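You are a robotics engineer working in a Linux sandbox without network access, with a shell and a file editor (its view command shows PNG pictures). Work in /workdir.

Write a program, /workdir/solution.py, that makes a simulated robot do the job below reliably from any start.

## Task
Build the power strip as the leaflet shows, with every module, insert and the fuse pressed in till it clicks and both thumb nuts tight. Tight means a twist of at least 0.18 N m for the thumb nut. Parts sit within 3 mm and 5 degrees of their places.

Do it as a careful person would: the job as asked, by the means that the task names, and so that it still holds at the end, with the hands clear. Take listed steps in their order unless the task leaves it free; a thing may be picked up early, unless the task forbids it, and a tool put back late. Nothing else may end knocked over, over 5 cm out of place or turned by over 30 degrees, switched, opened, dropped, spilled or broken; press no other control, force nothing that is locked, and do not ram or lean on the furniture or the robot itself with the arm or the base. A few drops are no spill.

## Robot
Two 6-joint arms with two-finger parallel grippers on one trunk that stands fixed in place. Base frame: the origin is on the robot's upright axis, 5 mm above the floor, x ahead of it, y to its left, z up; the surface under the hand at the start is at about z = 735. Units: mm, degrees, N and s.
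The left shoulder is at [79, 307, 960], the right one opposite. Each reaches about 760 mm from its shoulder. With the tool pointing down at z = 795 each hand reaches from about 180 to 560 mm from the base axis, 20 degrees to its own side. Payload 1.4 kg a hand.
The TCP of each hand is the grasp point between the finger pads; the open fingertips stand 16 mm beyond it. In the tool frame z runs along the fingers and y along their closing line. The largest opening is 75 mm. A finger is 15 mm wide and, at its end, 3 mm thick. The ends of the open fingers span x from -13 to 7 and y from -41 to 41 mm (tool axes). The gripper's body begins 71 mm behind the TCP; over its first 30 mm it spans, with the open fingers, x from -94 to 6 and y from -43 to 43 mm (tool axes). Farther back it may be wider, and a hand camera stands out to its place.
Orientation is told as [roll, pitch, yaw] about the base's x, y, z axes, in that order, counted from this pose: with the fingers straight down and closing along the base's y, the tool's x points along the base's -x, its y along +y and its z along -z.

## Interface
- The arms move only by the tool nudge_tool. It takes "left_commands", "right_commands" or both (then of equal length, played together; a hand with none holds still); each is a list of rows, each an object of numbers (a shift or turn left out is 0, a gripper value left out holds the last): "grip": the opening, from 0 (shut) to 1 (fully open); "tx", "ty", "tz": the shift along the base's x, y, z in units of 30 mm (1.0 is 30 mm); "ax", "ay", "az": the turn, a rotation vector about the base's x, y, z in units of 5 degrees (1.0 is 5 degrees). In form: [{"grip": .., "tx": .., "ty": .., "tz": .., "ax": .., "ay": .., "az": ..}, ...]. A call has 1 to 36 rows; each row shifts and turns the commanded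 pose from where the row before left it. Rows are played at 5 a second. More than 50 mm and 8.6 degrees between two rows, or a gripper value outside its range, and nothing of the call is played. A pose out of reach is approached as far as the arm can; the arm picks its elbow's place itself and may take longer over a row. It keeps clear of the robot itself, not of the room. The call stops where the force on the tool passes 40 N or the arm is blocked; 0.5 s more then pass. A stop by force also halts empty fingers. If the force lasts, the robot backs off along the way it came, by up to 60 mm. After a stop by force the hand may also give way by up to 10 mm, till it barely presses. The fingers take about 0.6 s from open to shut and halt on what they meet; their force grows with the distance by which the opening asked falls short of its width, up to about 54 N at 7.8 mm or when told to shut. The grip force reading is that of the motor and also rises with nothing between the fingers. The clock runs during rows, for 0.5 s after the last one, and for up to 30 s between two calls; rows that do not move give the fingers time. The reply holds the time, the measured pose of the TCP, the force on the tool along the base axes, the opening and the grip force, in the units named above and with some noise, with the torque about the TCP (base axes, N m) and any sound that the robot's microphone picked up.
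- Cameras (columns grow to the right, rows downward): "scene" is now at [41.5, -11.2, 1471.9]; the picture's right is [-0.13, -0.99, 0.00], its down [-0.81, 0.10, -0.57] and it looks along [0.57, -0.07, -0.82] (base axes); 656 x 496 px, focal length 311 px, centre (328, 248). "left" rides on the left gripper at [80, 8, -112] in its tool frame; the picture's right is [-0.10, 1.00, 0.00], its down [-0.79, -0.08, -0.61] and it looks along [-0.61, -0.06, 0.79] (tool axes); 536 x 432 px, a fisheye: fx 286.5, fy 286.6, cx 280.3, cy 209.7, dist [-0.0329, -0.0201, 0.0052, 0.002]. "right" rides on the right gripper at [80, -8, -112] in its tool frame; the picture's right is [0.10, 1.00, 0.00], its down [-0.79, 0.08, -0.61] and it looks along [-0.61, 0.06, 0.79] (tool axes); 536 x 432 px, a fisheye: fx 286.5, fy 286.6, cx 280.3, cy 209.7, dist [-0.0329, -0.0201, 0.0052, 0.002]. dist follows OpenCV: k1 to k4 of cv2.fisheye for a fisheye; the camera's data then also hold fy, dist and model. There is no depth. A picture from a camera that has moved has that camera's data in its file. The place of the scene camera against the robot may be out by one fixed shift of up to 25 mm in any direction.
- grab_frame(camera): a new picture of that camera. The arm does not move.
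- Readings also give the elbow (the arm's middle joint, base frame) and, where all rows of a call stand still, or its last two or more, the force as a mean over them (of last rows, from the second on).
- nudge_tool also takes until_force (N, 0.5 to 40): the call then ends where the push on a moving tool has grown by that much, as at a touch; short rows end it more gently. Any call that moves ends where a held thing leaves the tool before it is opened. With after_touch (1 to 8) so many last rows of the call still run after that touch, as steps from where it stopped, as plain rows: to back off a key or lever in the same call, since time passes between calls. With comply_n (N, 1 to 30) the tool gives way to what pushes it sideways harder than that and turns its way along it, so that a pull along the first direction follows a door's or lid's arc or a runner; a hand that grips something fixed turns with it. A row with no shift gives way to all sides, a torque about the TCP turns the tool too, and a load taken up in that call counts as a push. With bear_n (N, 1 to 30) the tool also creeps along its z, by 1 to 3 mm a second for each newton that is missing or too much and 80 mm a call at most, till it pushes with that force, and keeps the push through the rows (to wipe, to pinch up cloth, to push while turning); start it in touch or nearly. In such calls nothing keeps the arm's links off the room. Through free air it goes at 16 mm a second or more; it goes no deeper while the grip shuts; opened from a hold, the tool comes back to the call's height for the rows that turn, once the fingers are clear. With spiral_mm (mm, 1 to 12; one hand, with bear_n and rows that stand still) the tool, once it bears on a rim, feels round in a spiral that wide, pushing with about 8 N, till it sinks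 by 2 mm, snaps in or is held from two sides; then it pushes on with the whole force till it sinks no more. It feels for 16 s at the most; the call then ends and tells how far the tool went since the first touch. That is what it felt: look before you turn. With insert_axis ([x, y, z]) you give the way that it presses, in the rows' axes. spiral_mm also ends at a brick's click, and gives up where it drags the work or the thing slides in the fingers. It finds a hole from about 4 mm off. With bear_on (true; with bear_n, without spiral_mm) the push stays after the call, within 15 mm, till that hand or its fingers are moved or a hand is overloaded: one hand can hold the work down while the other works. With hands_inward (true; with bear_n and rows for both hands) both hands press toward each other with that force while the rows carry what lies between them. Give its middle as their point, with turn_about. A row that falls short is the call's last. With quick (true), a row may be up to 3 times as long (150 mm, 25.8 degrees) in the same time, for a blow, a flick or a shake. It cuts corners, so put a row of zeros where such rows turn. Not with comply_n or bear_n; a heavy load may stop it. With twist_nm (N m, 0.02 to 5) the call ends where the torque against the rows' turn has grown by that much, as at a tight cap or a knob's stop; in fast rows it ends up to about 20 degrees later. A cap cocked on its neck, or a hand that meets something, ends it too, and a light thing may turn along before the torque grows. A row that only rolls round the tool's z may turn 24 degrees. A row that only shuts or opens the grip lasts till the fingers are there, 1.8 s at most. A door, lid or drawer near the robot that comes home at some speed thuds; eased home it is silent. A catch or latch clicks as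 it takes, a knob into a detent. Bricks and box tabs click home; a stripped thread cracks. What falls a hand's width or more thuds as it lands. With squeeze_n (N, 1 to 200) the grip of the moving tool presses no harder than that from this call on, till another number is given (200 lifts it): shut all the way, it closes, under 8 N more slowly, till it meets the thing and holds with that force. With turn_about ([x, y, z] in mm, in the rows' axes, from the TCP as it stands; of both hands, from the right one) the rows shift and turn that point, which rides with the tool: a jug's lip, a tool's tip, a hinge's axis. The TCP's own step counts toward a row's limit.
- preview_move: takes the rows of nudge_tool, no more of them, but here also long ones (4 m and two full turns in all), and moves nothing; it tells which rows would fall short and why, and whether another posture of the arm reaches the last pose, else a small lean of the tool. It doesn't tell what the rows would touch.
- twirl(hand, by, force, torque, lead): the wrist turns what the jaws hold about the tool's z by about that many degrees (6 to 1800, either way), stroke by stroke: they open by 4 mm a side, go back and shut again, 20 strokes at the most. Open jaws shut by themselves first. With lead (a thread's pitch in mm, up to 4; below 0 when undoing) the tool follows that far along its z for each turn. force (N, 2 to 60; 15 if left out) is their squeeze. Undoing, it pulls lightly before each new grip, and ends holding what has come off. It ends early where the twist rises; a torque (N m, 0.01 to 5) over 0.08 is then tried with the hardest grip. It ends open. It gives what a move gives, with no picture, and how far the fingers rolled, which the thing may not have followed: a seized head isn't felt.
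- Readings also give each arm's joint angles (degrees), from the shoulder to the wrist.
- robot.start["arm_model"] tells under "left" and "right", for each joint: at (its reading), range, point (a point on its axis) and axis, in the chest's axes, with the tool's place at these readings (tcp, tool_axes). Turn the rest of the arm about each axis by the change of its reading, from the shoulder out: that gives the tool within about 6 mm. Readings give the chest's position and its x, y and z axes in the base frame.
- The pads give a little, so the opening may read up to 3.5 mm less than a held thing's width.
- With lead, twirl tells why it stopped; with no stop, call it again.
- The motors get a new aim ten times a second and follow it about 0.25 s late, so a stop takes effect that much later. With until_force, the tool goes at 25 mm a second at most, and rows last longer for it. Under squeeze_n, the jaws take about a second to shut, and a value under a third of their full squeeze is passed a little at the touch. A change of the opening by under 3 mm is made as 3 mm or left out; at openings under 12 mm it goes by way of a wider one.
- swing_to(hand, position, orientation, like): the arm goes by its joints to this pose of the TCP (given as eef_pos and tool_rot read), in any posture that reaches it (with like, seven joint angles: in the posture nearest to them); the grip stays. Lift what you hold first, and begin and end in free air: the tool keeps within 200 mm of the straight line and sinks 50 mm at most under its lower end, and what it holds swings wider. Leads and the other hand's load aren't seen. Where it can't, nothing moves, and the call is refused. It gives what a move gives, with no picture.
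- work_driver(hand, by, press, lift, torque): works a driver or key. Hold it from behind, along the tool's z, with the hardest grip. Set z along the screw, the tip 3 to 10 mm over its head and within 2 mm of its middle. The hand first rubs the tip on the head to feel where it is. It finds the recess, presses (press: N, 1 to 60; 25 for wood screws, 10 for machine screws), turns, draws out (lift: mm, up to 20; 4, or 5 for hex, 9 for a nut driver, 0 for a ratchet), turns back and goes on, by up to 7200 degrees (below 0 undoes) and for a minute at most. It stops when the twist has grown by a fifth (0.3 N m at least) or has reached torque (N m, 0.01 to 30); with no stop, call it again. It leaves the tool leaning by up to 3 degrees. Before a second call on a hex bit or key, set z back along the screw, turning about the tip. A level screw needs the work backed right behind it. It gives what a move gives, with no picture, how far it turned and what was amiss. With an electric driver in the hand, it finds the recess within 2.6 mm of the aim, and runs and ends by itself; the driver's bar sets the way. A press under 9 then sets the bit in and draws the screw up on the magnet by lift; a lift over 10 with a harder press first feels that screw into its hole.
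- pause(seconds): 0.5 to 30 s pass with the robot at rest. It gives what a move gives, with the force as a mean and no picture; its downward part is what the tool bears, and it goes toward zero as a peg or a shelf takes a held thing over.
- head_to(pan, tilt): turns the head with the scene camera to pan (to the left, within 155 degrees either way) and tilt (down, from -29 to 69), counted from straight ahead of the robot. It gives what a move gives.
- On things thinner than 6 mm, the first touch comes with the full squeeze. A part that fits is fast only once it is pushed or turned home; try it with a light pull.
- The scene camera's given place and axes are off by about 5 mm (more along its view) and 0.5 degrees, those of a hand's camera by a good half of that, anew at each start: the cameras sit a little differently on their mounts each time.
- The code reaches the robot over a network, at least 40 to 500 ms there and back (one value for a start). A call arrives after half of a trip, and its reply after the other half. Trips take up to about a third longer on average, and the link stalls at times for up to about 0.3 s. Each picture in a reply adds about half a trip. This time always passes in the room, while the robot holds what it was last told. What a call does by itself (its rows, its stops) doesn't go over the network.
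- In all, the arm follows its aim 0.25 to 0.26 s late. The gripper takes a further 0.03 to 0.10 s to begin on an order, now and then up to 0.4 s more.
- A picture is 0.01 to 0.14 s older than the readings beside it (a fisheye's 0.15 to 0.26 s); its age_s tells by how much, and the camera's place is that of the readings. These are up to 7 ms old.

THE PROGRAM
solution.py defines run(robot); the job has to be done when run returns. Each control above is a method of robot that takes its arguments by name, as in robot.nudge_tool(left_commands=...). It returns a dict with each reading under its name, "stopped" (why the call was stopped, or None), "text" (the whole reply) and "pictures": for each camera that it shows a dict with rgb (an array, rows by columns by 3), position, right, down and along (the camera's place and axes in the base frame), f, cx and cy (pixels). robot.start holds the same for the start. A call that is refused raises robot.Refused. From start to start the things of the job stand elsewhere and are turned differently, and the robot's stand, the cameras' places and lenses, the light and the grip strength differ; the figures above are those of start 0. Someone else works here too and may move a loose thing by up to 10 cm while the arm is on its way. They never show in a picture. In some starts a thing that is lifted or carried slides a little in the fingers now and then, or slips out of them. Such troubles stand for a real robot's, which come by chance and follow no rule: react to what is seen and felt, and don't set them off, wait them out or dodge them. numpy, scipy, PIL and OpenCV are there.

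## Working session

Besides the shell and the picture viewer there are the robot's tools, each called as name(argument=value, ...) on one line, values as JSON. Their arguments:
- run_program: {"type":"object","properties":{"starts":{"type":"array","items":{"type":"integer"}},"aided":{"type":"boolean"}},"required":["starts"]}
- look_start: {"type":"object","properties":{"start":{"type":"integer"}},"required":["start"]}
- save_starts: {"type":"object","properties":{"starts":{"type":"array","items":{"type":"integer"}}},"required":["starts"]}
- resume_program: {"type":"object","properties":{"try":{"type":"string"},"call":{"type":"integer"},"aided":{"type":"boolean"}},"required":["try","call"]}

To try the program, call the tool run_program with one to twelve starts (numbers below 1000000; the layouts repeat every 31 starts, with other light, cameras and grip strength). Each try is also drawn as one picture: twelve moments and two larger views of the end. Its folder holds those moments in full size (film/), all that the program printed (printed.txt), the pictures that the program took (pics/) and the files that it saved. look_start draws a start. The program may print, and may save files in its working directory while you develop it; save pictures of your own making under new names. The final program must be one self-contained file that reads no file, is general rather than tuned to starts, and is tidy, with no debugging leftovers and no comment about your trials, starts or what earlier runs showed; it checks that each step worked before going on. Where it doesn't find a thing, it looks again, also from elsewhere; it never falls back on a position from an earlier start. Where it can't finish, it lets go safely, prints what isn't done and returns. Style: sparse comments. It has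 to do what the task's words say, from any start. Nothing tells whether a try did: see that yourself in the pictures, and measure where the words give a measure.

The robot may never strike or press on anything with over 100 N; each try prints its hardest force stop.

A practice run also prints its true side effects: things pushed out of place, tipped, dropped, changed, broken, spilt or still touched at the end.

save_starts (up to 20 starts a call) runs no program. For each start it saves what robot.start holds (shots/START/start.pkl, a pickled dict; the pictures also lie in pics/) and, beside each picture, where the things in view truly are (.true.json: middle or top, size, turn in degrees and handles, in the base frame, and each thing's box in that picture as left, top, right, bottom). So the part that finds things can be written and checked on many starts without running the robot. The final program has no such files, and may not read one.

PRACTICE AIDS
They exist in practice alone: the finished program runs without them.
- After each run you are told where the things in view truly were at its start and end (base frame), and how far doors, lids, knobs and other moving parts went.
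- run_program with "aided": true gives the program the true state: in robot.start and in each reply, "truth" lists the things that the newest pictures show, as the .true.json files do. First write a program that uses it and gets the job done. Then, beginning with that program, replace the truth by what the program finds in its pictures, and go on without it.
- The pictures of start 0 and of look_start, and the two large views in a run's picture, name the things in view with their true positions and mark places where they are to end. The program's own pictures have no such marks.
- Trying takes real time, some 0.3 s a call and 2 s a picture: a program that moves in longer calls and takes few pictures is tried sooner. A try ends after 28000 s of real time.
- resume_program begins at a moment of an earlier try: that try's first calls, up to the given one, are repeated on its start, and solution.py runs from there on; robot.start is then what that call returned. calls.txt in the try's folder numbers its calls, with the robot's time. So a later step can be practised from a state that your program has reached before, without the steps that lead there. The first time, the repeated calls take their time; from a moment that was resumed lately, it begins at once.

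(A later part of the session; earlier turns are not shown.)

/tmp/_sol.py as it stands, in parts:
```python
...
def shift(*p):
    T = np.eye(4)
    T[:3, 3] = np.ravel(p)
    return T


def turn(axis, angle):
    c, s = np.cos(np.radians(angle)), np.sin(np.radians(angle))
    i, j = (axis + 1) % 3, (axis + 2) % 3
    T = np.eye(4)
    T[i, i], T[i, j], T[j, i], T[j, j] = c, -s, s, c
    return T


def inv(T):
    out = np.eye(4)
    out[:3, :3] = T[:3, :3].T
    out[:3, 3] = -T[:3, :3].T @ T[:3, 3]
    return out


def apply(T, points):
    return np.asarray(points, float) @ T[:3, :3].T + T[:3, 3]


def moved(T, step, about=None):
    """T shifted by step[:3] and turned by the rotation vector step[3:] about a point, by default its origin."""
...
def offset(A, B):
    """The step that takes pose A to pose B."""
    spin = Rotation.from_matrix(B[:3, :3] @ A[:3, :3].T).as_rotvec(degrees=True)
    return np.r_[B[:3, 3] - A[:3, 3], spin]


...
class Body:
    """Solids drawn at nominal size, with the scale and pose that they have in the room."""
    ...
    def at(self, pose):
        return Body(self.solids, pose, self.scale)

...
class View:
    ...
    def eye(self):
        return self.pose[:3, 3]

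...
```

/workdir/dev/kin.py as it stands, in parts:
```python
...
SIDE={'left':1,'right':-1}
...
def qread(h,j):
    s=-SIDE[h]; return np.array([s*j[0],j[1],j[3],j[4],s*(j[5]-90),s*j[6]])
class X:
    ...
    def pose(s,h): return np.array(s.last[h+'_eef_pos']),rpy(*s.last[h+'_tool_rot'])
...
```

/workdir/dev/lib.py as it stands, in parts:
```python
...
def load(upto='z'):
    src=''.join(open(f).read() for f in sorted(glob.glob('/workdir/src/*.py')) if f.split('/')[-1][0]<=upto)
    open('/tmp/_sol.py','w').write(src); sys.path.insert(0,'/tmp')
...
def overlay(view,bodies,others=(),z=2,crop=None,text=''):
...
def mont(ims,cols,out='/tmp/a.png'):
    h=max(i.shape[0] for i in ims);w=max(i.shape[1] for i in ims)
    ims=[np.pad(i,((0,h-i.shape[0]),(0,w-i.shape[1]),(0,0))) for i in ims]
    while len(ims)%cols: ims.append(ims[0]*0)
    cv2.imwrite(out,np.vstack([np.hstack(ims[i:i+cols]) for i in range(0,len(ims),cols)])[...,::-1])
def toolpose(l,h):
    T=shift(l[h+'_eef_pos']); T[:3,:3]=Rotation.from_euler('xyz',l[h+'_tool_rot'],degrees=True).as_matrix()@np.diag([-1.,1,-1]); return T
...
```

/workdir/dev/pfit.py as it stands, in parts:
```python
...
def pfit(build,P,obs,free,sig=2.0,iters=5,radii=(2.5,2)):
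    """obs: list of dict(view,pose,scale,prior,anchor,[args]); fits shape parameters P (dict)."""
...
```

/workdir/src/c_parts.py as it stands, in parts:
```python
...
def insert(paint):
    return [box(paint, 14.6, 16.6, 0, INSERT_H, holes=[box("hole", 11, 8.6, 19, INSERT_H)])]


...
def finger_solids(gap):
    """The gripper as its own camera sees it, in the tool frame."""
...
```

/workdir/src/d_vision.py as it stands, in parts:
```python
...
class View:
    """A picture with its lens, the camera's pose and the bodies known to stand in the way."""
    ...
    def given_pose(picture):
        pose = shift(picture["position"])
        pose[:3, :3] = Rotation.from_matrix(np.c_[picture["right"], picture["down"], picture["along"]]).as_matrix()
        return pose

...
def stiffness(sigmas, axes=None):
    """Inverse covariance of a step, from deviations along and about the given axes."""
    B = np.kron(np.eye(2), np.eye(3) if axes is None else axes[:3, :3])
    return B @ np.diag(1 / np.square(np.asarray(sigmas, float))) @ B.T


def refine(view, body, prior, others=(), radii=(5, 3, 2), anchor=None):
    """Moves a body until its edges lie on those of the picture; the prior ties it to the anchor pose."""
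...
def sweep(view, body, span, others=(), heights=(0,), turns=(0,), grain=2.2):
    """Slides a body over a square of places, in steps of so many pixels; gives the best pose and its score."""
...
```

```bash
cd /workdir
cat > dev/cal1.py <<'EOF'
import sys; sys.path.insert(0,'/workdir/dev')
from lib import *
import kin
def frames(h,q):
    F=[shift(60,300*kin.SIDE[h],960)]
    for d,ax,a in(((0,0,0),2,q[0]),((20,0,0),1,q[1]),((0,0,264),1,q[2]),((-60,0,245),1,q[3]),((0,0,74),0,q[4]),((0,0,0),2,q[5])): F.append(F[-1]@shift(d)@turn(ax,a))
    return F,F[-1]@shift(44,0,166.4)
def basis(h,q):
    F,T=frames(h,q); C=[]
    for f in F:
        for k in range(3): C.append(np.r_[f[:3,k],0,0,0]*4)
        for k in range(3): C.append(np.r_[np.radians(np.cross(f[:3,k],T[:3,3]-f[:3,3])),f[:3,k]]*1.5)
    return np.array(C).T
if __name__=='__main__':
  s=int(sys.argv[1]); L,M=pickle.load(open(f'/workdir/runs/008_start{s}/log.pkl','rb')); st=pickle.load(open(f'/workdir/runs/008_start{s}/start.pkl','rb'))
  c=[t for t in st['truth'] if t['name']=='module channel'][0]; S=c['size'][0]/368; TC=shift(*c['centre'][:2],c['foot_top_z'][0])@turn(2,c['yaw'])
  dq={(m[0],m[3]['t']):m[2]-m[1] for m in M if m[1] is not None and m[2] is not None}
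  out=[]
  for h in('left','right'):
    E=[e for e in L if e[1]==h]
    mounts=[inv(toolpose(l,h))@View.given_pose(r['pictures'][h]) for _,_,r,l in E]; m=moved(mounts[0],np.mean([offset(mounts[0],x) for x in mounts],0)); D=[]
    for _,_,r,l in E[:8]:
        v=View(r['pictures'][h],m); b=Body(finger_solids(75),np.eye(4)); D.append(refine(v,b.at(sweep(v,b,8)[0]),stiffness([4,4,4,.01,.01,.01])).pose[:3,3])
    print(np.median(D,0),np.std(D,0)); m=shift(-np.median(D,0))@m
    H=np.eye(42);g=np.zeros(42)
    for ps in range(2):
      for _,_,r,l in (E[:15] if ps==0 else E):
        q=kin.qread(h,l[h+'_joint angles']); P=frames(h,q)[1]; B=basis(h,q); Pt=moved(P,B@np.linalg.solve(H,g))
        v=View(r['pictures'][h],Pt@m,[Body(finger_solids(75),Pt)]); b=Body(SHAPES['channel'],TC,S)
        T1,sc=sweep(v,b,35,heights=(-10,0,10),turns=(-2,0,2),grain=3); f=refine(v,b.at(T1),stiffness([15,15,15,4,4,4]),radii=(6,4,3,2))
        if f.share<.8 or f.count<150: continue
        Tt=TC@inv(f.pose)@Pt; e=offset(P,Tt); W=stiffness([2,2,2,.5,.5,.5])
        H+=B.T@W@B; g+=B.T@W@e
        if ps: out.append(dict(h=h,q=q,e=e,dq=dq.get((h,l['t'])),f=f,P=P,Tt=Tt,pic=r['pictures'][h],m=m,S=S,TC=TC))
  print(len(out),np.round([o['f'].share for o in out],2)[::4])
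  pickle.dump(out,open(f'/workdir/dev/cal{s}.pkl','wb'))
EOF
export OMP_NUM_THREADS=1; (python3 dev/cal1.py 2; python3 dev/cal1.py 14 )& python3 dev/cal1.py 5; wait
cat > /tmp/t.py <<'EOF'
import sys; sys.path.insert(0,'/workdir/dev')
from cal1 import *
AX=[2,1,1,1,0,2]
def jac(h,q):
    F,T=frames(h,q); return np.array([np.r_[np.radians(np.cross(f[:3,a],T[:3,3]-f[:3,3])),f[:3,a]] for f,a in zip(F[1:],AX)]).T
for s in(2,5,14):
  O=pickle.load(open(f'/workdir/dev/cal{s}.pkl','rb'))
  for h in('left','right'):
    o=[x for x in O if x['h']==h and x['dq'] is not None]
    for name,fn in(('links',lambda x:basis(h,x['q'])),('links+back',lambda x:np.c_[basis(h,x['q']),jac(h,x['q'])*np.sign(x['dq'])])):
        Bs=np.array([fn(x) for x in o]); e=np.array([x['e'] for x in o]); w=np.tile(1/np.array([1,1,1,.25,.25,.25]),(len(o),1)); w0=w.copy()
        for it in range(4):
            A=(Bs*w[...,None]).reshape(-1,Bs.shape[2]); p=np.linalg.solve(A.T@A+np.eye(A.shape[1])/4,A.T@(e*w).ravel()); r=e-Bs@p; w=w0/np.sqrt(1+((r*w0)**2).mean(1,keepdims=True)/9)
        print(s,h,len(o),name,'mean',e.mean(0),'res',1.48*np.median(abs(r),0),p[42:])
EOF
python3 /tmp/t.py
```

```text
[ 0.01 -1.71 -0.38] [0.04 0.02 0.04]
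[-1.41  1.53  0.42] [0.04 0.02 0.02]
90 [0.92 0.92 0.84 0.9  0.88 0.94 0.93 0.95 0.87 0.93 0.92 0.89 0.9  0.91 0.9  0.87 0.95 0.9  0.95 0.92 0.95 0.96 0.93]
[ 2.55  1.73 -0.65] [0.04 0.03 0.05]
[ 1.19 -0.67 -2.13] [1.26 0.31 0.83]
90 [0.89 0.97 0.95 0.91 0.87 0.91 0.92 0.87 0.9  0.91 0.93 0.9  0.9  0.92 0.94 0.92 0.94 0.94 0.97 0.96 0.96 0.94 0.98]
[ 4.69 -0.14 -3.95] [0.17 0.04 0.96]
[ 2.72  1.37 -1.09] [0.56 0.51 0.37]
89 [0.9  0.89 0.91 0.87 0.93 0.89 0.9  0.91 0.88 0.91 0.87 0.92 0.94 0.92 0.93 0.93 0.91 0.93 0.91 0.86 0.92 0.93 0.92]
2 left 45 links mean [-4.59 -5.   -0.47 -3.2  -1.52 -1.49] res [0.61 0.47 0.49 0.09 0.22 0.14] []
2 left 45 links+back mean [-4.59 -5.   -0.47 -3.2  -1.52 -1.49] res [0.44 0.4  0.45 0.1  0.24 0.09] [0.12 0.02 0.01 0.02 0.05 0.07]
2 right 45 links mean [ 2.23 -6.56 -6.22 -3.33  4.17  1.83] res [0.77 0.88 0.74 0.14 0.21 0.19] []
2 right 45 links+back mean [ 2.23 -6.56 -6.22 -3.33  4.17  1.83] res [0.69 0.45 0.61 0.1  0.19 0.06] [ 0.18  0.04 -0.04  0.04  0.05  0.04]
5 left 45 links mean [-3.2  -1.82  1.5  -2.49 -1.99  2.24] res [0.44 0.85 0.73 0.16 0.23 0.17] []
5 left 45 links+back mean [-3.2  -1.82  1.5  -2.49 -1.99  2.24] res [0.41 0.48 0.81 0.14 0.2  0.09] [0.13 0.04 0.04 0.06 0.07 0.05]
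5 right 45 links mean [ 1.08  1.74 -0.45 -1.84 -2.33  0.37] res [0.86 0.97 0.62 0.14 0.27 0.18] []
5 right 45 links+back mean [ 1.08  1.74 -0.45 -1.84 -2.33  0.37] res [0.59 0.38 0.54 0.12 0.23 0.07] [0.17 0.05 0.   0.03 0.08 0.06]
14 left 45 links mean [-4.08 -1.64 -0.68 -1.17 -1.64  1.33] res [1.   0.91 1.01 0.13 0.45 0.2 ] []
14 left 45 links+back mean [-4.08 -1.64 -0.68 -1.17 -1.64  1.33] res [0.99 0.57 0.99 0.12 0.45 0.11] [0.16 0.   0.01 0.03 0.04 0.04]
14 right 44 links mean [-1.97 -2.78 -1.93 -0.93  0.41 -1.52] res [0.69 1.   0.81 0.09 0.32 0.2 ] []
14 right 44 links+back mean [-1.97 -2.78 -1.93 -0.93  0.41 -1.52] res [0.52 0.57 0.58 0.09 0.31 0.09] [0.13 0.05 0.03 0.03 0.05 0.02]
```

```bash
cd /workdir; cat > /tmp/t.py <<'EOF'
import sys; sys.path.insert(0,'/workdir/dev')
from cal1 import *
AX=[2,1,1,1,0,2]
def jac(h,q):
    F,T=frames(h,q); return np.array([np.r_[np.radians(np.cross(f[:3,a],T[:3,3]-f[:3,3])),f[:3,a]] for f,a in zip(F[1:],AX)]).T
def grav(h,q):
    F,T=frames(h,q); ms=[(2,(0,0,130),1.2),(3,(-50,0,120),.85),(4,(-30,0,60),.45),(5,(0,0,0),.35),(6,(5,0,80),.7)]
    return np.array([sum(F[j+1][:3,AX[j]]@np.cross(apply(F[i],c)-F[j+1][:3,3],[0,0,-9.81*m/1000]) for i,c,m in ms if i>=j+1) for j in range(6)])
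def fn(h,x):
    J=jac(h,x['q']); F,T=frames(h,x['q'])
    tip=np.array([np.r_[0,0,0,f[:3,k]] for f in F for k in range(3)]).T
    return np.c_[basis(h,x['q'])/np.tile([4,4,4,1.5,1.5,1.5],7),J*np.tanh(x['dq']/.15),J*x['dq'],J*grav(h,x['q']),tip,J*np.sin(np.radians(x['q'])),J*np.cos(np.radians(x['q']))]
D=[]
for s in(2,5,14):
  O=pickle.load(open(f'/workdir/dev/cal{s}.pkl','rb'))
  for h in('left','right'):
    o=[x for x in O if x['h']==h and x['dq'] is not None]; A=[];y=[]
    for x in o:
        d=x['P'][:3,3]-x['f'].pose[:3,3]; G=np.eye(6); G[:3,3:]=np.radians(np.cross(np.eye(3),d)).T
        C=G@np.linalg.inv(x['f'].info)@G.T*2**2+np.diag(np.square([.2,.2,.2,.03,.03,.03])); W=np.linalg.inv(np.linalg.cholesky(C))
        A.append(W@fn(h,x)); y.append(W@x['e'])
    D.append((np.vstack(A),np.concatenate(y)))
v=np.ones(D[0][0].shape[1])
for it in range(400):
    ms=[];gs=[]
    for A,y in D:
        C=np.linalg.inv(A.T@A+np.diag(1/v)); m=C@A.T@y; ms.append(m); gs.append(1-np.diag(C)/v)
    v=np.maximum(np.square(ms).sum(0)/np.maximum(np.sum(gs,0),1e-9),1e-8)
print([np.std(y-A@m).round(2) for (A,y),m in zip(D,ms)])
s=np.sqrt(v); print(s[:42].reshape(7,6)); print('back',s[42:48],'dq',s[48:54],'grav',s[54:60]); print('tip',s[60:81].reshape(7,3),s[81:])
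print(np.array(ms)[:,42:60])
EOF
python3 /tmp/t.py
```

```text
[np.float64(1.06), np.float64(1.05), np.float64(0.92), np.float64(0.88), np.float64(0.89), np.float64(1.14)]
[[11.92  2.52  4.54  0.27  0.93  0.41]
 [ 0.    0.25  4.54  0.    0.    0.41]
 [ 0.    0.25  1.03  0.    0.    0.2 ]
 [ 1.01  0.25  0.    0.05  0.    0.  ]
 [ 0.77  0.25  2.23  0.    2.7   0.09]
 [ 0.77  0.54  1.43  1.57  0.05  1.04]
 [ 0.23  0.    1.43  0.    0.16  1.04]]
back [0.17 0.05 0.02 0.04 0.04 0.  ] dq [0.19 0.02 0.04 0.05 0.11 0.1 ] grav [0.   0.   0.   0.85 0.79 1.8 ]
tip [[0.03 0.   0.  ]
 [0.   0.   0.  ]
 [0.1  0.   0.  ]
 [0.   0.   0.  ]
 [0.04 0.   0.  ]
 [0.04 0.   0.  ]
 [0.21 0.09 0.  ]] [0.   0.68 0.18 0.87 0.   0.04 0.16 0.   0.25 0.2  0.34 0.  ]
[[ 0.23  0.02  0.    0.03  0.02  0.   -0.21  0.02  0.02  0.03  0.07  0.12  0.    0.   -0.    0.54  1.    0.33]
 [ 0.17  0.06 -0.01 -0.    0.02  0.    0.06  0.01 -0.01 -0.01  0.07  0.04  0.    0.   -0.    1.43  0.43  2.04]
 [ 0.2   0.04  0.02  0.07  0.04  0.   -0.11 -0.01  0.02 -0.05  0.06  0.09  0.   -0.   -0.    0.21  0.44 -0.06]
 [ 0.11  0.04 -0.02  0.06  0.06  0.    0.14  0.01  0.06 -0.01 -0.02  0.13  0.    0.    0.    0.51  1.07  0.25]
 [ 0.17  0.03  0.    0.03  0.01  0.    0.04  0.01  0.04  0.06  0.09  0.09  0.    0.   -0.    0.76  0.71  0.51]
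 [ 0.06  0.06  0.04  0.02 -0.03  0.    0.31 -0.01  0.01  0.05  0.19  0.08  0.   -0.   -0.    0.98  0.61 -0.88]]
```

```bash
cd /workdir && ls -la . src dev runs && cat src/a_geom.py src/b_shapes.py
```

```text
.:
total 44
drwxr-xr-x  8 agent agent 4096 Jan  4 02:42 .
drwxr-xr-x 22 root  root  4096 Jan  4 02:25 ..
drwxr-xr-x  2 agent agent 4096 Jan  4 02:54 dev
drwxr-xr-x  2 agent agent 4096 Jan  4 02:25 pics
drwxr-xr-x 10 agent agent 4096 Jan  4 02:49 runs
drwxr-xr-x 23 agent agent 4096 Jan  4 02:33 shots
-rw-r--r--  1 agent agent 4665 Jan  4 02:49 solution.py
drwxr-xr-x  2 agent agent 4096 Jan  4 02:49 src
drwxr-xr-x  3 agent agent 4096 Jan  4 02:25 start0

dev:
total 182952
drwxr-xr-x 2 agent agent     4096 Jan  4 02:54 .
drwxr-xr-x 8 agent agent     4096 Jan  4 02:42 ..
-rw-r--r-- 1 agent agent     2308 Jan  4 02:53 cal1.py
-rw-r--r-- 1 agent agent 61967351 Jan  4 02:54 cal14.pkl
-rw-r--r-- 1 agent agent 62663608 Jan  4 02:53 cal2.pkl
-rw-r--r-- 1 agent agent 62663608 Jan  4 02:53 cal5.pkl
-rw-r--r-- 1 agent agent     1286 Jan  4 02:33 ex0.py
-rw-r--r-- 1 agent agent     3792 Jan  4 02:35 kin.py
-rw-r--r-- 1 agent agent     1955 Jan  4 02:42 lib.py
-rw-r--r-- 1 agent agent      749 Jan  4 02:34 mont.py
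-rw-r--r-- 1 agent agent     3337 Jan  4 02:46 pfit.py
-rw-r--r-- 1 agent agent      437 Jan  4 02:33 px.py
-rw-r--r-- 1 agent agent      692 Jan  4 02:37 sh.py
-rw-r--r-- 1 agent agent      261 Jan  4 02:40 truth.py

runs:
total 40
drwxr-xr-x 10 agent agent 4096 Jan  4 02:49 .
drwxr-xr-x  8 agent agent 4096 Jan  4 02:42 ..
drwxr-xr-x  3 agent agent 4096 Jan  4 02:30 002_start4
drwxr-xr-x  4 agent agent 4096 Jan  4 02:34 004_start2
drwxr-xr-x  4 agent agent 4096 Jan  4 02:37 005_start2
drwxr-xr-x  4 agent agent 4096 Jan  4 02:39 006_start2
drwxr-xr-x  4 agent agent 4096 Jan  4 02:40 007_start2
drwxr-xr-x  4 agent agent 4096 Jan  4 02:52 008_start14
drwxr-xr-x  4 agent agent 4096 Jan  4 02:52 008_start2
drwxr-xr-x  4 agent agent 4096 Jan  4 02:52 008_start5

src:
total 36
drwxr-xr-x 2 agent agent  4096 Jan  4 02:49 .
drwxr-xr-x 8 agent agent  4096 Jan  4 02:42 ..
-rw-r--r-- 1 agent agent  1927 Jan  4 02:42 a_geom.py
-rw-r--r-- 1 agent agent  6639 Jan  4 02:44 b_shapes.py
-rw-r--r-- 1 agent agent  2963 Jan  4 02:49 c_parts.py
-rw-r--r-- 1 agent agent 10355 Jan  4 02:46 d_vision.py
"""Builds the modular power strip with two soft arms, guided by fitting part models to the pictures."""
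import itertools
from dataclasses import dataclass

import cv2
import numpy as np
from scipy import ndimage
from scipy.spatial import ConvexHull
from scipy.spatial.transform import Rotation

# ---------------------------------------------------------------- geometry (mm, degrees, 4x4 poses)

UP = np.array([0.0, 0.0, 1.0])
norm = np.linalg.norm


def unit(v):
    v = np.asarray(v, float)
    return v / np.maximum(norm(v, axis=-1, keepdims=True), 1e-12)


def shift(*p):
    T = np.eye(4)
    T[:3, 3] = np.ravel(p)
    return T


def turn(axis, angle):
    c, s = np.cos(np.radians(angle)), np.sin(np.radians(angle))
    i, j = (axis + 1) % 3, (axis + 2) % 3
    T = np.eye(4)
    T[i, i], T[i, j], T[j, i], T[j, j] = c, -s, s, c
    return T


def inv(T):
    out = np.eye(4)
    out[:3, :3] = T[:3, :3].T
    out[:3, 3] = -T[:3, :3].T @ T[:3, 3]
    return out


def apply(T, points):
    return np.asarray(points, float) @ T[:3, :3].T + T[:3, 3]


def moved(T, step, about=None):
    """T shifted by step[:3] and turned by the rotation vector step[3:] about a point, by default its origin."""
    about = T[:3, 3] if about is None else about
    R = Rotation.from_rotvec(step[3:6], degrees=True).as_matrix()
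    out = np.eye(4)
    out[:3, :3] = R @ T[:3, :3]
    out[:3, 3] = R @ (T[:3, 3] - about) + about + step[:3]
    return out


def offset(A, B):
    """The step that takes pose A to pose B."""
    spin = Rotation.from_matrix(B[:3, :3] @ A[:3, :3].T).as_rotvec(degrees=True)
    return np.r_[B[:3, 3] - A[:3, 3], spin]


def raised(T, height):
    return shift(0, 0, height) @ T


def angle(a, b):
    return np.degrees(np.arccos(np.clip(unit(a) @ unit(b), -1, 1)))


def bearing(v):
    return np.degrees(np.arctan2(v[1], v[0]))


def wrap(a, period=360):
    return (a + period / 2) % period - period / 2


# ---------------------------------------------------------------- shapes

# Rough colours under a light in which the table is grey 130. None: the brightness can't be foreseen.
PAINT = {
    "table": (130, 130, 130), "black": (36, 36, 38), "hole": (14, 14, 14), "dark": (48, 48, 50),
    "copper": (150, 90, 45), "stripe": (135, 115, 25), "white": (150, 150, 152), "red": (140, 35, 35),
    "grey": (82, 85, 92), "beige": (145, 130, 105), "label": (45, 40, 80), "green": (35, 85, 50),
    "blue": (35, 70, 135), "yellow": (155, 120, 20), "orange": (160, 72, 15), "cream": (145, 142, 128),
    "wood": (140, 105, 60), "finger": (40, 40, 40), "metal": None,
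}
PAINT_NAMES = list(PAINT)
PAINT_RGB = np.array([PAINT[name] or (130, 130, 135) for name in PAINT_NAMES], float)
FINGER, METAL = PAINT_NAMES.index("finger"), PAINT_NAMES.index("metal")


class Solid:
    """A convex body: half-spaces, at most one cylinder along z, and the holes cut from it."""

    def __init__(self, paint, planes, lines, corners, tube=None, holes=()):
        self.paint = PAINT_NAMES.index(paint)
        self.planes, self.lines, self.corners = np.array(planes, float), lines, np.array(corners, float)
        self.tube, self.holes = tube, holes
        self.middle = (self.corners.min(0) + self.corners.max(0)) / 2
        self.radius = norm(self.corners - self.middle, axis=1).max()

    def span(self, origin, rays):
        """Where the rays enter and leave, with the surface normals there."""
        normals = self.planes[:, :3]
        slope = rays @ normals.T
        slope[np.abs(slope) < 1e-9] = 1e-9
        t = (self.planes[:, 3] - normals @ origin) / slope
        enter, leave = np.where(slope < 0, t, -np.inf), np.where(slope > 0, t, np.inf)
        t0, t1, n0, n1 = enter.max(1), leave.min(1), normals[enter.argmax(1)], normals[leave.argmin(1)]
        if self.tube:
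            o, r = origin[:2] - self.tube[:2], self.tube[2]
            a, b = (rays[:, :2] ** 2).sum(1) + 1e-12, rays[:, :2] @ o
            square = b * b - a * (o @ o - r * r)
            root = np.sqrt(np.maximum(square, 0))
            for sign, ends, faces in ((-1, t0, n0), (1, t1, n1)):
                wall = (-b + sign * root) / a
                use = sign * wall < sign * ends
                ends[use] = wall[use]
                faces[use] = np.c_[(o + rays[use, :2] * wall[use, None]) / r, np.zeros(use.sum())]
            t1[square < 0] = -np.inf
        return t0, t1, n0, n1

    def hit(self, origin, rays):
        t, far, normal, _ = self.span(origin, rays)
        paint = np.full(len(rays), self.paint)
        for hole in self.holes:
            h0, h1, _, wall = hole.span(origin, rays)
            inside = (h0 <= t + 1e-3) & (t <= h1)
            t[inside], normal[inside], paint[inside] = h1[inside], -wall[inside], hole.paint
        t[(t > far - 1e-4) | (t < 0)] = np.inf
        return t, normal, paint

    def edges(self, eye, spacing):
        """Points and tangents along all edges and, as seen from the eye, the outline."""
        lines, found = list(self.lines), []
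        if self.tube:
            x, y, r = self.tube
            heights = self.corners[:, 2].min(), self.corners[:, 2].max()
            a = np.linspace(0, 2 * np.pi, max(12, int(2 * np.pi * r / spacing)), endpoint=False)
            for z in heights:
                found.append(np.c_[x + r * np.cos(a), y + r * np.sin(a), z + 0 * a, -np.sin(a), np.cos(a), 0 * a])
            away = np.hypot(eye[0] - x, eye[1] - y)
            for side in (-1, 1) if away > r else ():
                a = np.arctan2(eye[1] - y, eye[0] - x) + side * np.arccos(r / away)
                lines.append([np.array([x + r * np.cos(a), y + r * np.sin(a), z]) for z in heights])
        for a, b in lines:
            n = int(norm(b - a) / spacing + 0.3)
            if n:
                found.append(np.c_[a + np.outer((np.arange(n) + 0.5) / n, b - a), np.tile(unit(b - a), (n, 1))])
        for hole in self.holes:
            found += hole.edges(eye, spacing)
        return found


def box(paint, length, width, z0, z1, x=0.0, y=0.0, holes=()):
    lo, hi = np.array([x - length / 2, y - width / 2, z0]), np.array([x + length / 2, y + width / 2, z1])
    corners = np.array(list(itertools.product(*zip(lo, hi))))
    lines = [(a, b) for a, b in itertools.combinations(corners, 2) if (a != b).sum() == 1]
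    if z1 - z0 < 0.5:
        lines = [(a, b) for a, b in lines if a[2] == b[2] == z1]
    return Solid(paint, np.c_[np.r_[np.eye(3), -np.eye(3)], np.r_[hi, -lo]], lines, corners, holes=holes)


def rod(paint, diameter, z0, z1, x=0.0, y=0.0, holes=()):
    r = diameter / 2
    corners = list(itertools.product((x - r, x + r), (y - r, y + r), (z0, z1)))
    return Solid(paint, [(0, 0, 1, z1), (0, 0, -1, -z0)], [], corners, (x, y, r), holes)


def wedge(paint, corners, lines=()):
    corners = np.array(corners, float)
    planes = np.unique(ConvexHull(corners).equations.round(5), axis=0) * [1, 1, 1, -1]
    return Solid(paint, planes, [(corners[i], corners[j]) for i, j in lines], corners)


@dataclass
class Body:
    """Solids drawn at nominal size, with the scale and pose that they have in the room."""
    solids: list
    pose: np.ndarray
    scale: float = 1.0

    def at(self, pose):
        return Body(self.solids, pose, self.scale)

    def edges(self, eye, spacing):
        eye = apply(inv(self.pose), eye) / self.scale
        found = np.concatenate([e for solid in self.solids for e in solid.edges(eye, spacing / self.scale)])
        return found[:, :3] * self.scale, found[:, 3:]

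    def bounds(self):
        corners = np.concatenate([solid.corners for solid in self.solids]) * self.scale
        return corners.min(0), corners.max(0)


def cast(bodies, eye, rays):
    """Distance, normal, paint and body index of what each ray meets first; else the table."""
    n = len(rays)
    depth, normal, paint, owner = np.full(n, np.inf), np.tile(UP, (n, 1)), np.zeros(n, int), np.full(n, -1)
    for index, body in enumerate(bodies):
        origin, local = apply(inv(body.pose), eye) / body.scale, rays @ body.pose[:3, :3]
        for solid in body.solids:
            to = solid.middle - origin
            near = np.flatnonzero(to @ to - np.maximum(local @ to, 0) ** 2 < solid.radius ** 2)
            if len(near):
                t, faces, paints = solid.hit(origin, local[near])
                first = t * body.scale < depth[near]
                i = near[first]
                depth[i], paint[i], owner[i] = t[first] * body.scale, paints[first], index
                normal[i] = faces[first] @ body.pose[:3, :3].T
    return depth, normal, paint, owner
```

```bash
cd /workdir && cat src/c_parts.py src/d_vision.py
```

```text
# ---------------------------------------------------------------- the kit, at nominal size
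# Each part has its origin under its middle. On the strip x runs from the fuse to the data module,
# and the yellow stripe lies towards -y.

FLOOR, WALL_TOP, STUD_TOP, STUD_X, BAY = 3.7, 17.2, 55.0, 162.1, 48.05
MODULE_H, BLOCK_H, INSERT_H, FUSE_H, NUT_H, COVER_H, PLATE = 36.0, 30.0, 29.0, 32.0, 15.0, 20.7, 4.0
POCKET_X = 11.15


def module(paint, *holes):
    return [box(paint, 47, 45, 11, MODULE_H, holes=holes), box(paint, 44.8, 44.9, 0, 11)]


def mains(paint):
    return module(paint, rod(paint, 38.7, 20, MODULE_H)) + [rod("hole", 4.9, 20, 20.1, x=x) for x in (-9.6, 9.6)]


def insert(paint):
    return [box(paint, 14.6, 16.6, 0, INSERT_H, holes=[box("hole", 11, 8.6, 19, INSERT_H)])]


SHAPES = {
    "channel": [box("black", 368, 75.7, 0, FLOOR), box("stripe", 352.7, 7.2, FLOOR, FLOOR + 0.1, y=-32.4)]
    + [box("black", 1.9, 46.4, FLOOR, 12, x=k * BAY) for k in range(-3, 4)]
    + [solid for s in (-1, 1) for solid in (
        box("black", 360, 2.45, FLOOR, WALL_TOP, y=24.4 * s), box("copper", 287, 4.25, FLOOR, FLOOR + 0.1, y=9 * s),
        rod("metal", 5.6, FLOOR, STUD_TOP, x=STUD_X * s))],
    "cover": [solid for s in (-1, 1) for solid in (
        box("metal", 360, 2.2, 0, COVER_H, y=24.9 * s),
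        box("metal", 35.5, 47.6, COVER_H - PLATE, COVER_H, x=162.25 * s,
            holes=[rod("hole", 6.9, COVER_H - PLATE, COVER_H, x=STUD_X * s)]))],
    "fuse module": module("dark", rod("hole", 12.6, 16, MODULE_H)),
    "white module": mains("white"),
    "red module": mains("red"),
    "charger": module("grey") + [solid for y in (-9.1, 9.1) for solid in (
        box("hole", 13, 5, MODULE_H, MODULE_H + 0.1, y=y), box("blue", 10.8, 1.9, MODULE_H, MODULE_H + 0.2, y=y))],
    "data module": module("beige", *(box("beige", 15.4, 17.4, 16, MODULE_H, x=POCKET_X * s) for s in (-1, 1)))
    + [box("label", 38.6, 7, MODULE_H, MODULE_H + 0.2, y=-16.1)],
    "end block": [box("green", 30, 45, 0, BLOCK_H, holes=[rod("hole", 6.8, 0, BLOCK_H)])],
    "blue insert": insert("blue"),
    "yellow insert": insert("yellow"),
    "fuse": [rod("orange", 18, 20, FUSE_H), rod("cream", 11.8, 4, 20), rod("metal", 10, 0, 4)],
    "nut": [rod("dark", 24.2, 5, NUT_H, holes=[rod("hole", 6, 5, NUT_H)]), rod("dark", 13, 0, 5)],
}


def finger_solids(gap):
    """The gripper as its own camera sees it, in the tool frame."""
    tip = [(7, 0, 15), (7, 2.5, 15), (-5, 0, 15), (-5, 2.5, 15), (7, 0.3, -10), (7, 7, -10), (-26, 0.3, -10), (-26, 7, -10)]
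    root = tip[4:] + [(7, 27, -52), (7, 27, -71), (7, 3, -71), (-60, 1, -50), (-94, 1, -63), (-94, 27, -63), (-94, 1, -71)]
    solids = [box("finger", 102, 90, -200, -64, x=-43)]
    for s in (-1, 1):
        for corners, lines in ((tip, [(0, 1), (0, 2), (1, 5), (2, 6)]), (root, [])):
            solids.append(wedge("finger", [(x, s * (gap / 2 + y), z) for x, y, z in corners], lines))
    return solids


# ---------------------------------------------------------------- vision

OPPONENT = np.array([[0.33, 0.34, 0.33], [0.6, -0.6, 0.0], [0.3, 0.3, -0.6]], np.float32)


def sample(image, uv):
    flat = np.nan_to_num(uv.reshape(-1, 2), nan=-9).astype(np.float32)
    padded = np.resize(flat, (len(flat) // 1024 + 1, 1024, 2))
    out = cv2.remap(image, padded, None, cv2.INTER_LINEAR, borderMode=cv2.BORDER_REPLICATE)
    return out.reshape((-1,) + image.shape[2:])[:len(flat)].reshape(uv.shape[:-1] + image.shape[2:])


class View:
    """A picture with its lens, the camera's pose and the bodies known to stand in the way."""

    def __init__(self, picture, pose=None, screens=()):
        self.rgb = np.asarray(picture["rgb"], np.float32)
        self.focal = np.array([picture["f"], picture.get("fy", picture["f"])])
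        self.centre = np.array([picture["cx"], picture["cy"]]) - 0.5
        self.dist = picture.get("dist")
        self.pose = self.given_pose(picture) if pose is None else pose
        self.screens = list(screens)
        self.tones = cv2.GaussianBlur(self.rgb @ OPPONENT.T, (0, 0), 0.7)

    @staticmethod
    def given_pose(picture):
        pose = shift(picture["position"])
        pose[:3, :3] = Rotation.from_matrix(np.c_[picture["right"], picture["down"], picture["along"]]).as_matrix()
        return pose

    @property
    def eye(self):
        return self.pose[:3, 3]

    def bend(self, theta):
        return 1 + np.polyval(np.r_[self.dist[::-1], 0], theta * theta)

    def project(self, points):
        p = apply(inv(self.pose), points)
        if self.dist is None:
            return p[..., :2] / np.maximum(p[..., 2:], 1) * self.focal + self.centre
        r = np.hypot(p[..., 0], p[..., 1]) + 1e-9
        theta = np.minimum(np.arctan2(r, p[..., 2]), 1.5)
        return p[..., :2] * (theta * self.bend(theta) / r)[..., None] * self.focal + self.centre

    def rays(self, uv):
        p = (np.asarray(uv, float) - self.centre) / self.focal
        r = norm(p, axis=-1, keepdims=True) + 1e-9
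        theta = np.arctan(r)
        for _ in range(0 if self.dist is None else 6):
            theta = r / self.bend(theta)
        return np.concatenate([p / r * np.sin(theta), np.cos(theta)], -1) @ self.pose[:3, :3].T

    def on_plane(self, uv, z):
        rays = self.rays(uv)
        return self.eye + rays * (z - self.eye[2]) / np.minimum(rays[..., 2:], -1e-3)

    def shows(self, uv, border=5):
        inside = ((uv > border) & (uv < np.array(self.rgb.shape[1::-1]) - 1 - border)).all(-1)
        if self.dist is not None:
            inside &= norm((uv - self.centre) / self.focal, axis=-1) < 0.99 - border / self.focal[0]
        return inside


class Outline:
    """The edges of a body that a view should show, with the step of colour expected across each."""

    def __init__(self, view, body, others=(), pitch=3.0):
        lo, hi = body.bounds()
        nearest = np.clip(apply(inv(body.pose), view.eye), lo, hi)
        distance = norm(apply(body.pose, nearest) - view.eye) + 15
        points, tangents = body.edges(view.eye, pitch * distance / view.focal[0])
        uv, across = self.lay(view, body.pose, points, tangents)
        keep = view.shows(uv)
        points, tangents, uv, across = points[keep], tangents[keep], uv[keep], across[keep]
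        reach = norm(apply(body.pose, points) - view.eye, axis=1)
        steps = np.array([0, -0.4, 0.4, -2.0, 2.0, -5.0, 5.0])
        rays = view.rays(uv + steps[:, None, None] * across).reshape(-1, 3)
        depth, normal, paint, owner = (a.reshape((7, len(uv)) + a.shape[1:])
                                       for a in cast([body, *others, *view.screens], view.eye, rays))
        depth = np.minimum(depth, 1e4)
        tone = PAINT_RGB[paint] * (0.8 + 0.2 * normal[..., 2:]) @ OPPONENT.T

        def differ(i, j):
            return (paint[i] != paint[j]) | ((normal[i] * normal[j]).sum(1) < 0.7)

        step, wide = tone[2] - tone[1], tone[4] - tone[3]
        strong = np.minimum(norm(wide, axis=1), norm(step, axis=1)) > 0.165 * (tone[1] + tone[2])[:, 0]
        shaded = (paint[1] == paint[2]) & (paint[1] != METAL) & (np.abs(normal[1, :, 2] - normal[2, :, 2]) > 0.7)
        cliff = np.abs(depth[1] - depth[2]) > 0.08 * reach
        keep = (depth[0] > reach - 0.6) & (differ(1, 2) | cliff) & ~((paint == FINGER) & (owner > 0)).any(0)
        keep &= norm(tone[3] - tone[1], axis=1) + norm(tone[4] - tone[2], axis=1) < 0.7 * norm(step, axis=1) + 8
        keep &= strong | ~(differ(1, 3) | differ(2, 4))
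        self.points, self.tangents = points[keep], tangents[keep]
        self.expected = (unit(step) * (strong | shaded)[:, None])[keep]
        self.faintest = np.where(strong, 2.0, 1.0)[keep]
        self.weight = np.where(strong, 1.0, 0.45)[keep]
        self.paints = paint[1:3].T[keep]

    @staticmethod
    def lay(view, pose, points, tangents):
        uv = view.project(apply(pose, points))
        along = unit(view.project(apply(pose, points + 0.2 * tangents)) - uv)
        return uv, along[..., ::-1] * [1, -1]

    def profile(self, view, uv, across, steps):
        """Edge strength (about 1 is the faintest that counts) at so many pixels beside each point."""
        spots = uv[:, None] + steps[:, None] * across[:, None]
        along, d = across[:, None, ::-1] * [1.2, -1.2], 0.7 * across[:, None]
        before, after = (sum(sample(view.tones, spots + k * along + s * d) for k in (-1, 0, 1)) / 3 for s in (-1, 1))
        strength = norm(after - before, axis=-1)
        agreement = ((after - before) * self.expected[:, None]).sum(-1)
        known = self.expected.any(1)[:, None]
        strength = np.where(known, np.clip(2 * agreement, 0, strength), strength)
        level = (after + before)[..., 0].mean(1, keepdims=True) / 2
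        return strength / ((1.2 + 0.008 * level) * self.faintest[:, None])

    def match(self, view, pose, radius):
        """For each point: its place and normal in the picture, how far off the edge is, and how clear."""
        uv, across = self.lay(view, pose, self.points, self.tangents)
        steps = np.arange(-radius - 0.5, radius + 0.51, 0.5)
        s = self.profile(view, uv, across, steps)
        a, b, c = s[:, :-2], s[:, 1:-1], s[:, 2:]
        merit = np.where((b >= a) & (b > c), b / (b + 3), 0) * np.exp(-0.6 * (steps[1:-1] / radius) ** 2)
        i, j = np.arange(len(uv)), merit.argmax(1)
        a, b, c = a[i, j], b[i, j], c[i, j]
        gap = steps[j + 1] + 0.25 * (a - c) / np.minimum(a - 2 * b + c, -1e-6)
        clear = np.where(merit[i, j] > 0, np.clip(b - 0.6, 0, 1.2) / 1.2, 0)
        return uv, across, np.where(clear > 0, gap, 0), clear


@dataclass
class Fit:
    pose: np.ndarray
    share: float        # part of the expected edges that was found
    count: float        # how many edge points were found
    info: np.ndarray    # inverse covariance of a step of the pose, from the picture alone


def stiffness(sigmas, axes=None):
    """Inverse covariance of a step, from deviations along and about the given axes."""
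    B = np.kron(np.eye(2), np.eye(3) if axes is None else axes[:3, :3])
    return B @ np.diag(1 / np.square(np.asarray(sigmas, float))) @ B.T


def refine(view, body, prior, others=(), radii=(5, 3, 2), anchor=None):
    """Moves a body until its edges lie on those of the picture; the prior ties it to the anchor pose."""
    pose, anchor = body.pose, body.pose if anchor is None else anchor
    fit = Fit(pose, 0.0, 0.0, np.zeros((6, 6)))
    for radius in radii:
        outline = Outline(view, body.at(pose), others)
        if len(outline.points) < 6:
            return Fit(pose, 0.0, 0.0, np.zeros((6, 6)))
        for _ in range(2):
            uv, across, gap, clear = outline.match(view, pose, radius)
            goal = uv + across * gap[:, None]
            for tolerance in (0.5 * radius, 0.3 * radius, 0.2 * radius):
                world = apply(pose, outline.points)
                here = view.project(world)
                miss = ((goal - here) * across).sum(1)
                pull = np.stack([((view.project(world + 0.1 * e) - here) * across).sum(1) * 10 for e in np.eye(3)], 1)
                J = np.c_[pull, np.radians(np.cross(world - pose[:3, 3], pull))]
                w = outline.weight * clear / (1 + (miss / tolerance) ** 2) ** 2
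                info = J.T @ (J * w[:, None])
                pose = moved(pose, np.linalg.solve(info + prior, J.T @ (w * miss) + prior @ offset(pose, anchor)))
        found = outline.weight * clear * (np.abs(miss) < 0.9)
        fit = Fit(pose, found.sum() / outline.weight.sum(), found.sum(), info)
    return fit


def sweep(view, body, span, others=(), heights=(0,), turns=(0,), grain=2.2):
    """Slides a body over a square of places, in steps of so many pixels; gives the best pose and its score."""
    outline = Outline(view, body, others, pitch=4.0)
    if len(outline.points) < 8:
        return body.pose, 0.0
    pick = np.linspace(0, len(outline.points) - 1, min(len(outline.points), 120)).astype(int)
    expected, weight, known = outline.expected[pick], outline.weight[pick], outline.expected[pick].any(1)
    middle = np.median(apply(body.pose, outline.points[pick]), axis=0)
    step = max(grain * norm(middle - view.eye) / view.focal[0], span / 14)
    line = np.arange(-int(span / step), int(span / step) + 1) * step
    shifts = np.array([(x, y, z) for x in line for y in line for z in heights], np.float32)
    reach = 0.8 * step * view.focal[0] / norm(middle - view.eye)
    best = body.pose, 0.0
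    for a in turns:
        pose = moved(body.pose, np.array([0, 0, 0, 0, 0, a]), middle)
        _, across = outline.lay(view, pose, outline.points[pick], outline.tangents[pick])
        uv = view.project(apply(pose, outline.points[pick]) + shifts[:, None])
        before, after = sample(view.tones, uv - reach * across), sample(view.tones, uv + reach * across)
        strength = norm(after - before, axis=-1)
        strength = np.where(known, np.clip(2 * ((after - before) * expected).sum(-1), 0, strength), strength)
        strength /= (3 + 0.012 * (after + before)[..., 0]) * outline.faintest[pick] ** 1.6
        score = (strength ** 2 / (1 + strength ** 2) * view.shows(uv, 3)) @ weight / weight.sum()
        if score.max() > best[1]:
            best = shift(shifts[score.argmax()]) @ pose, score.max()
    return best
```

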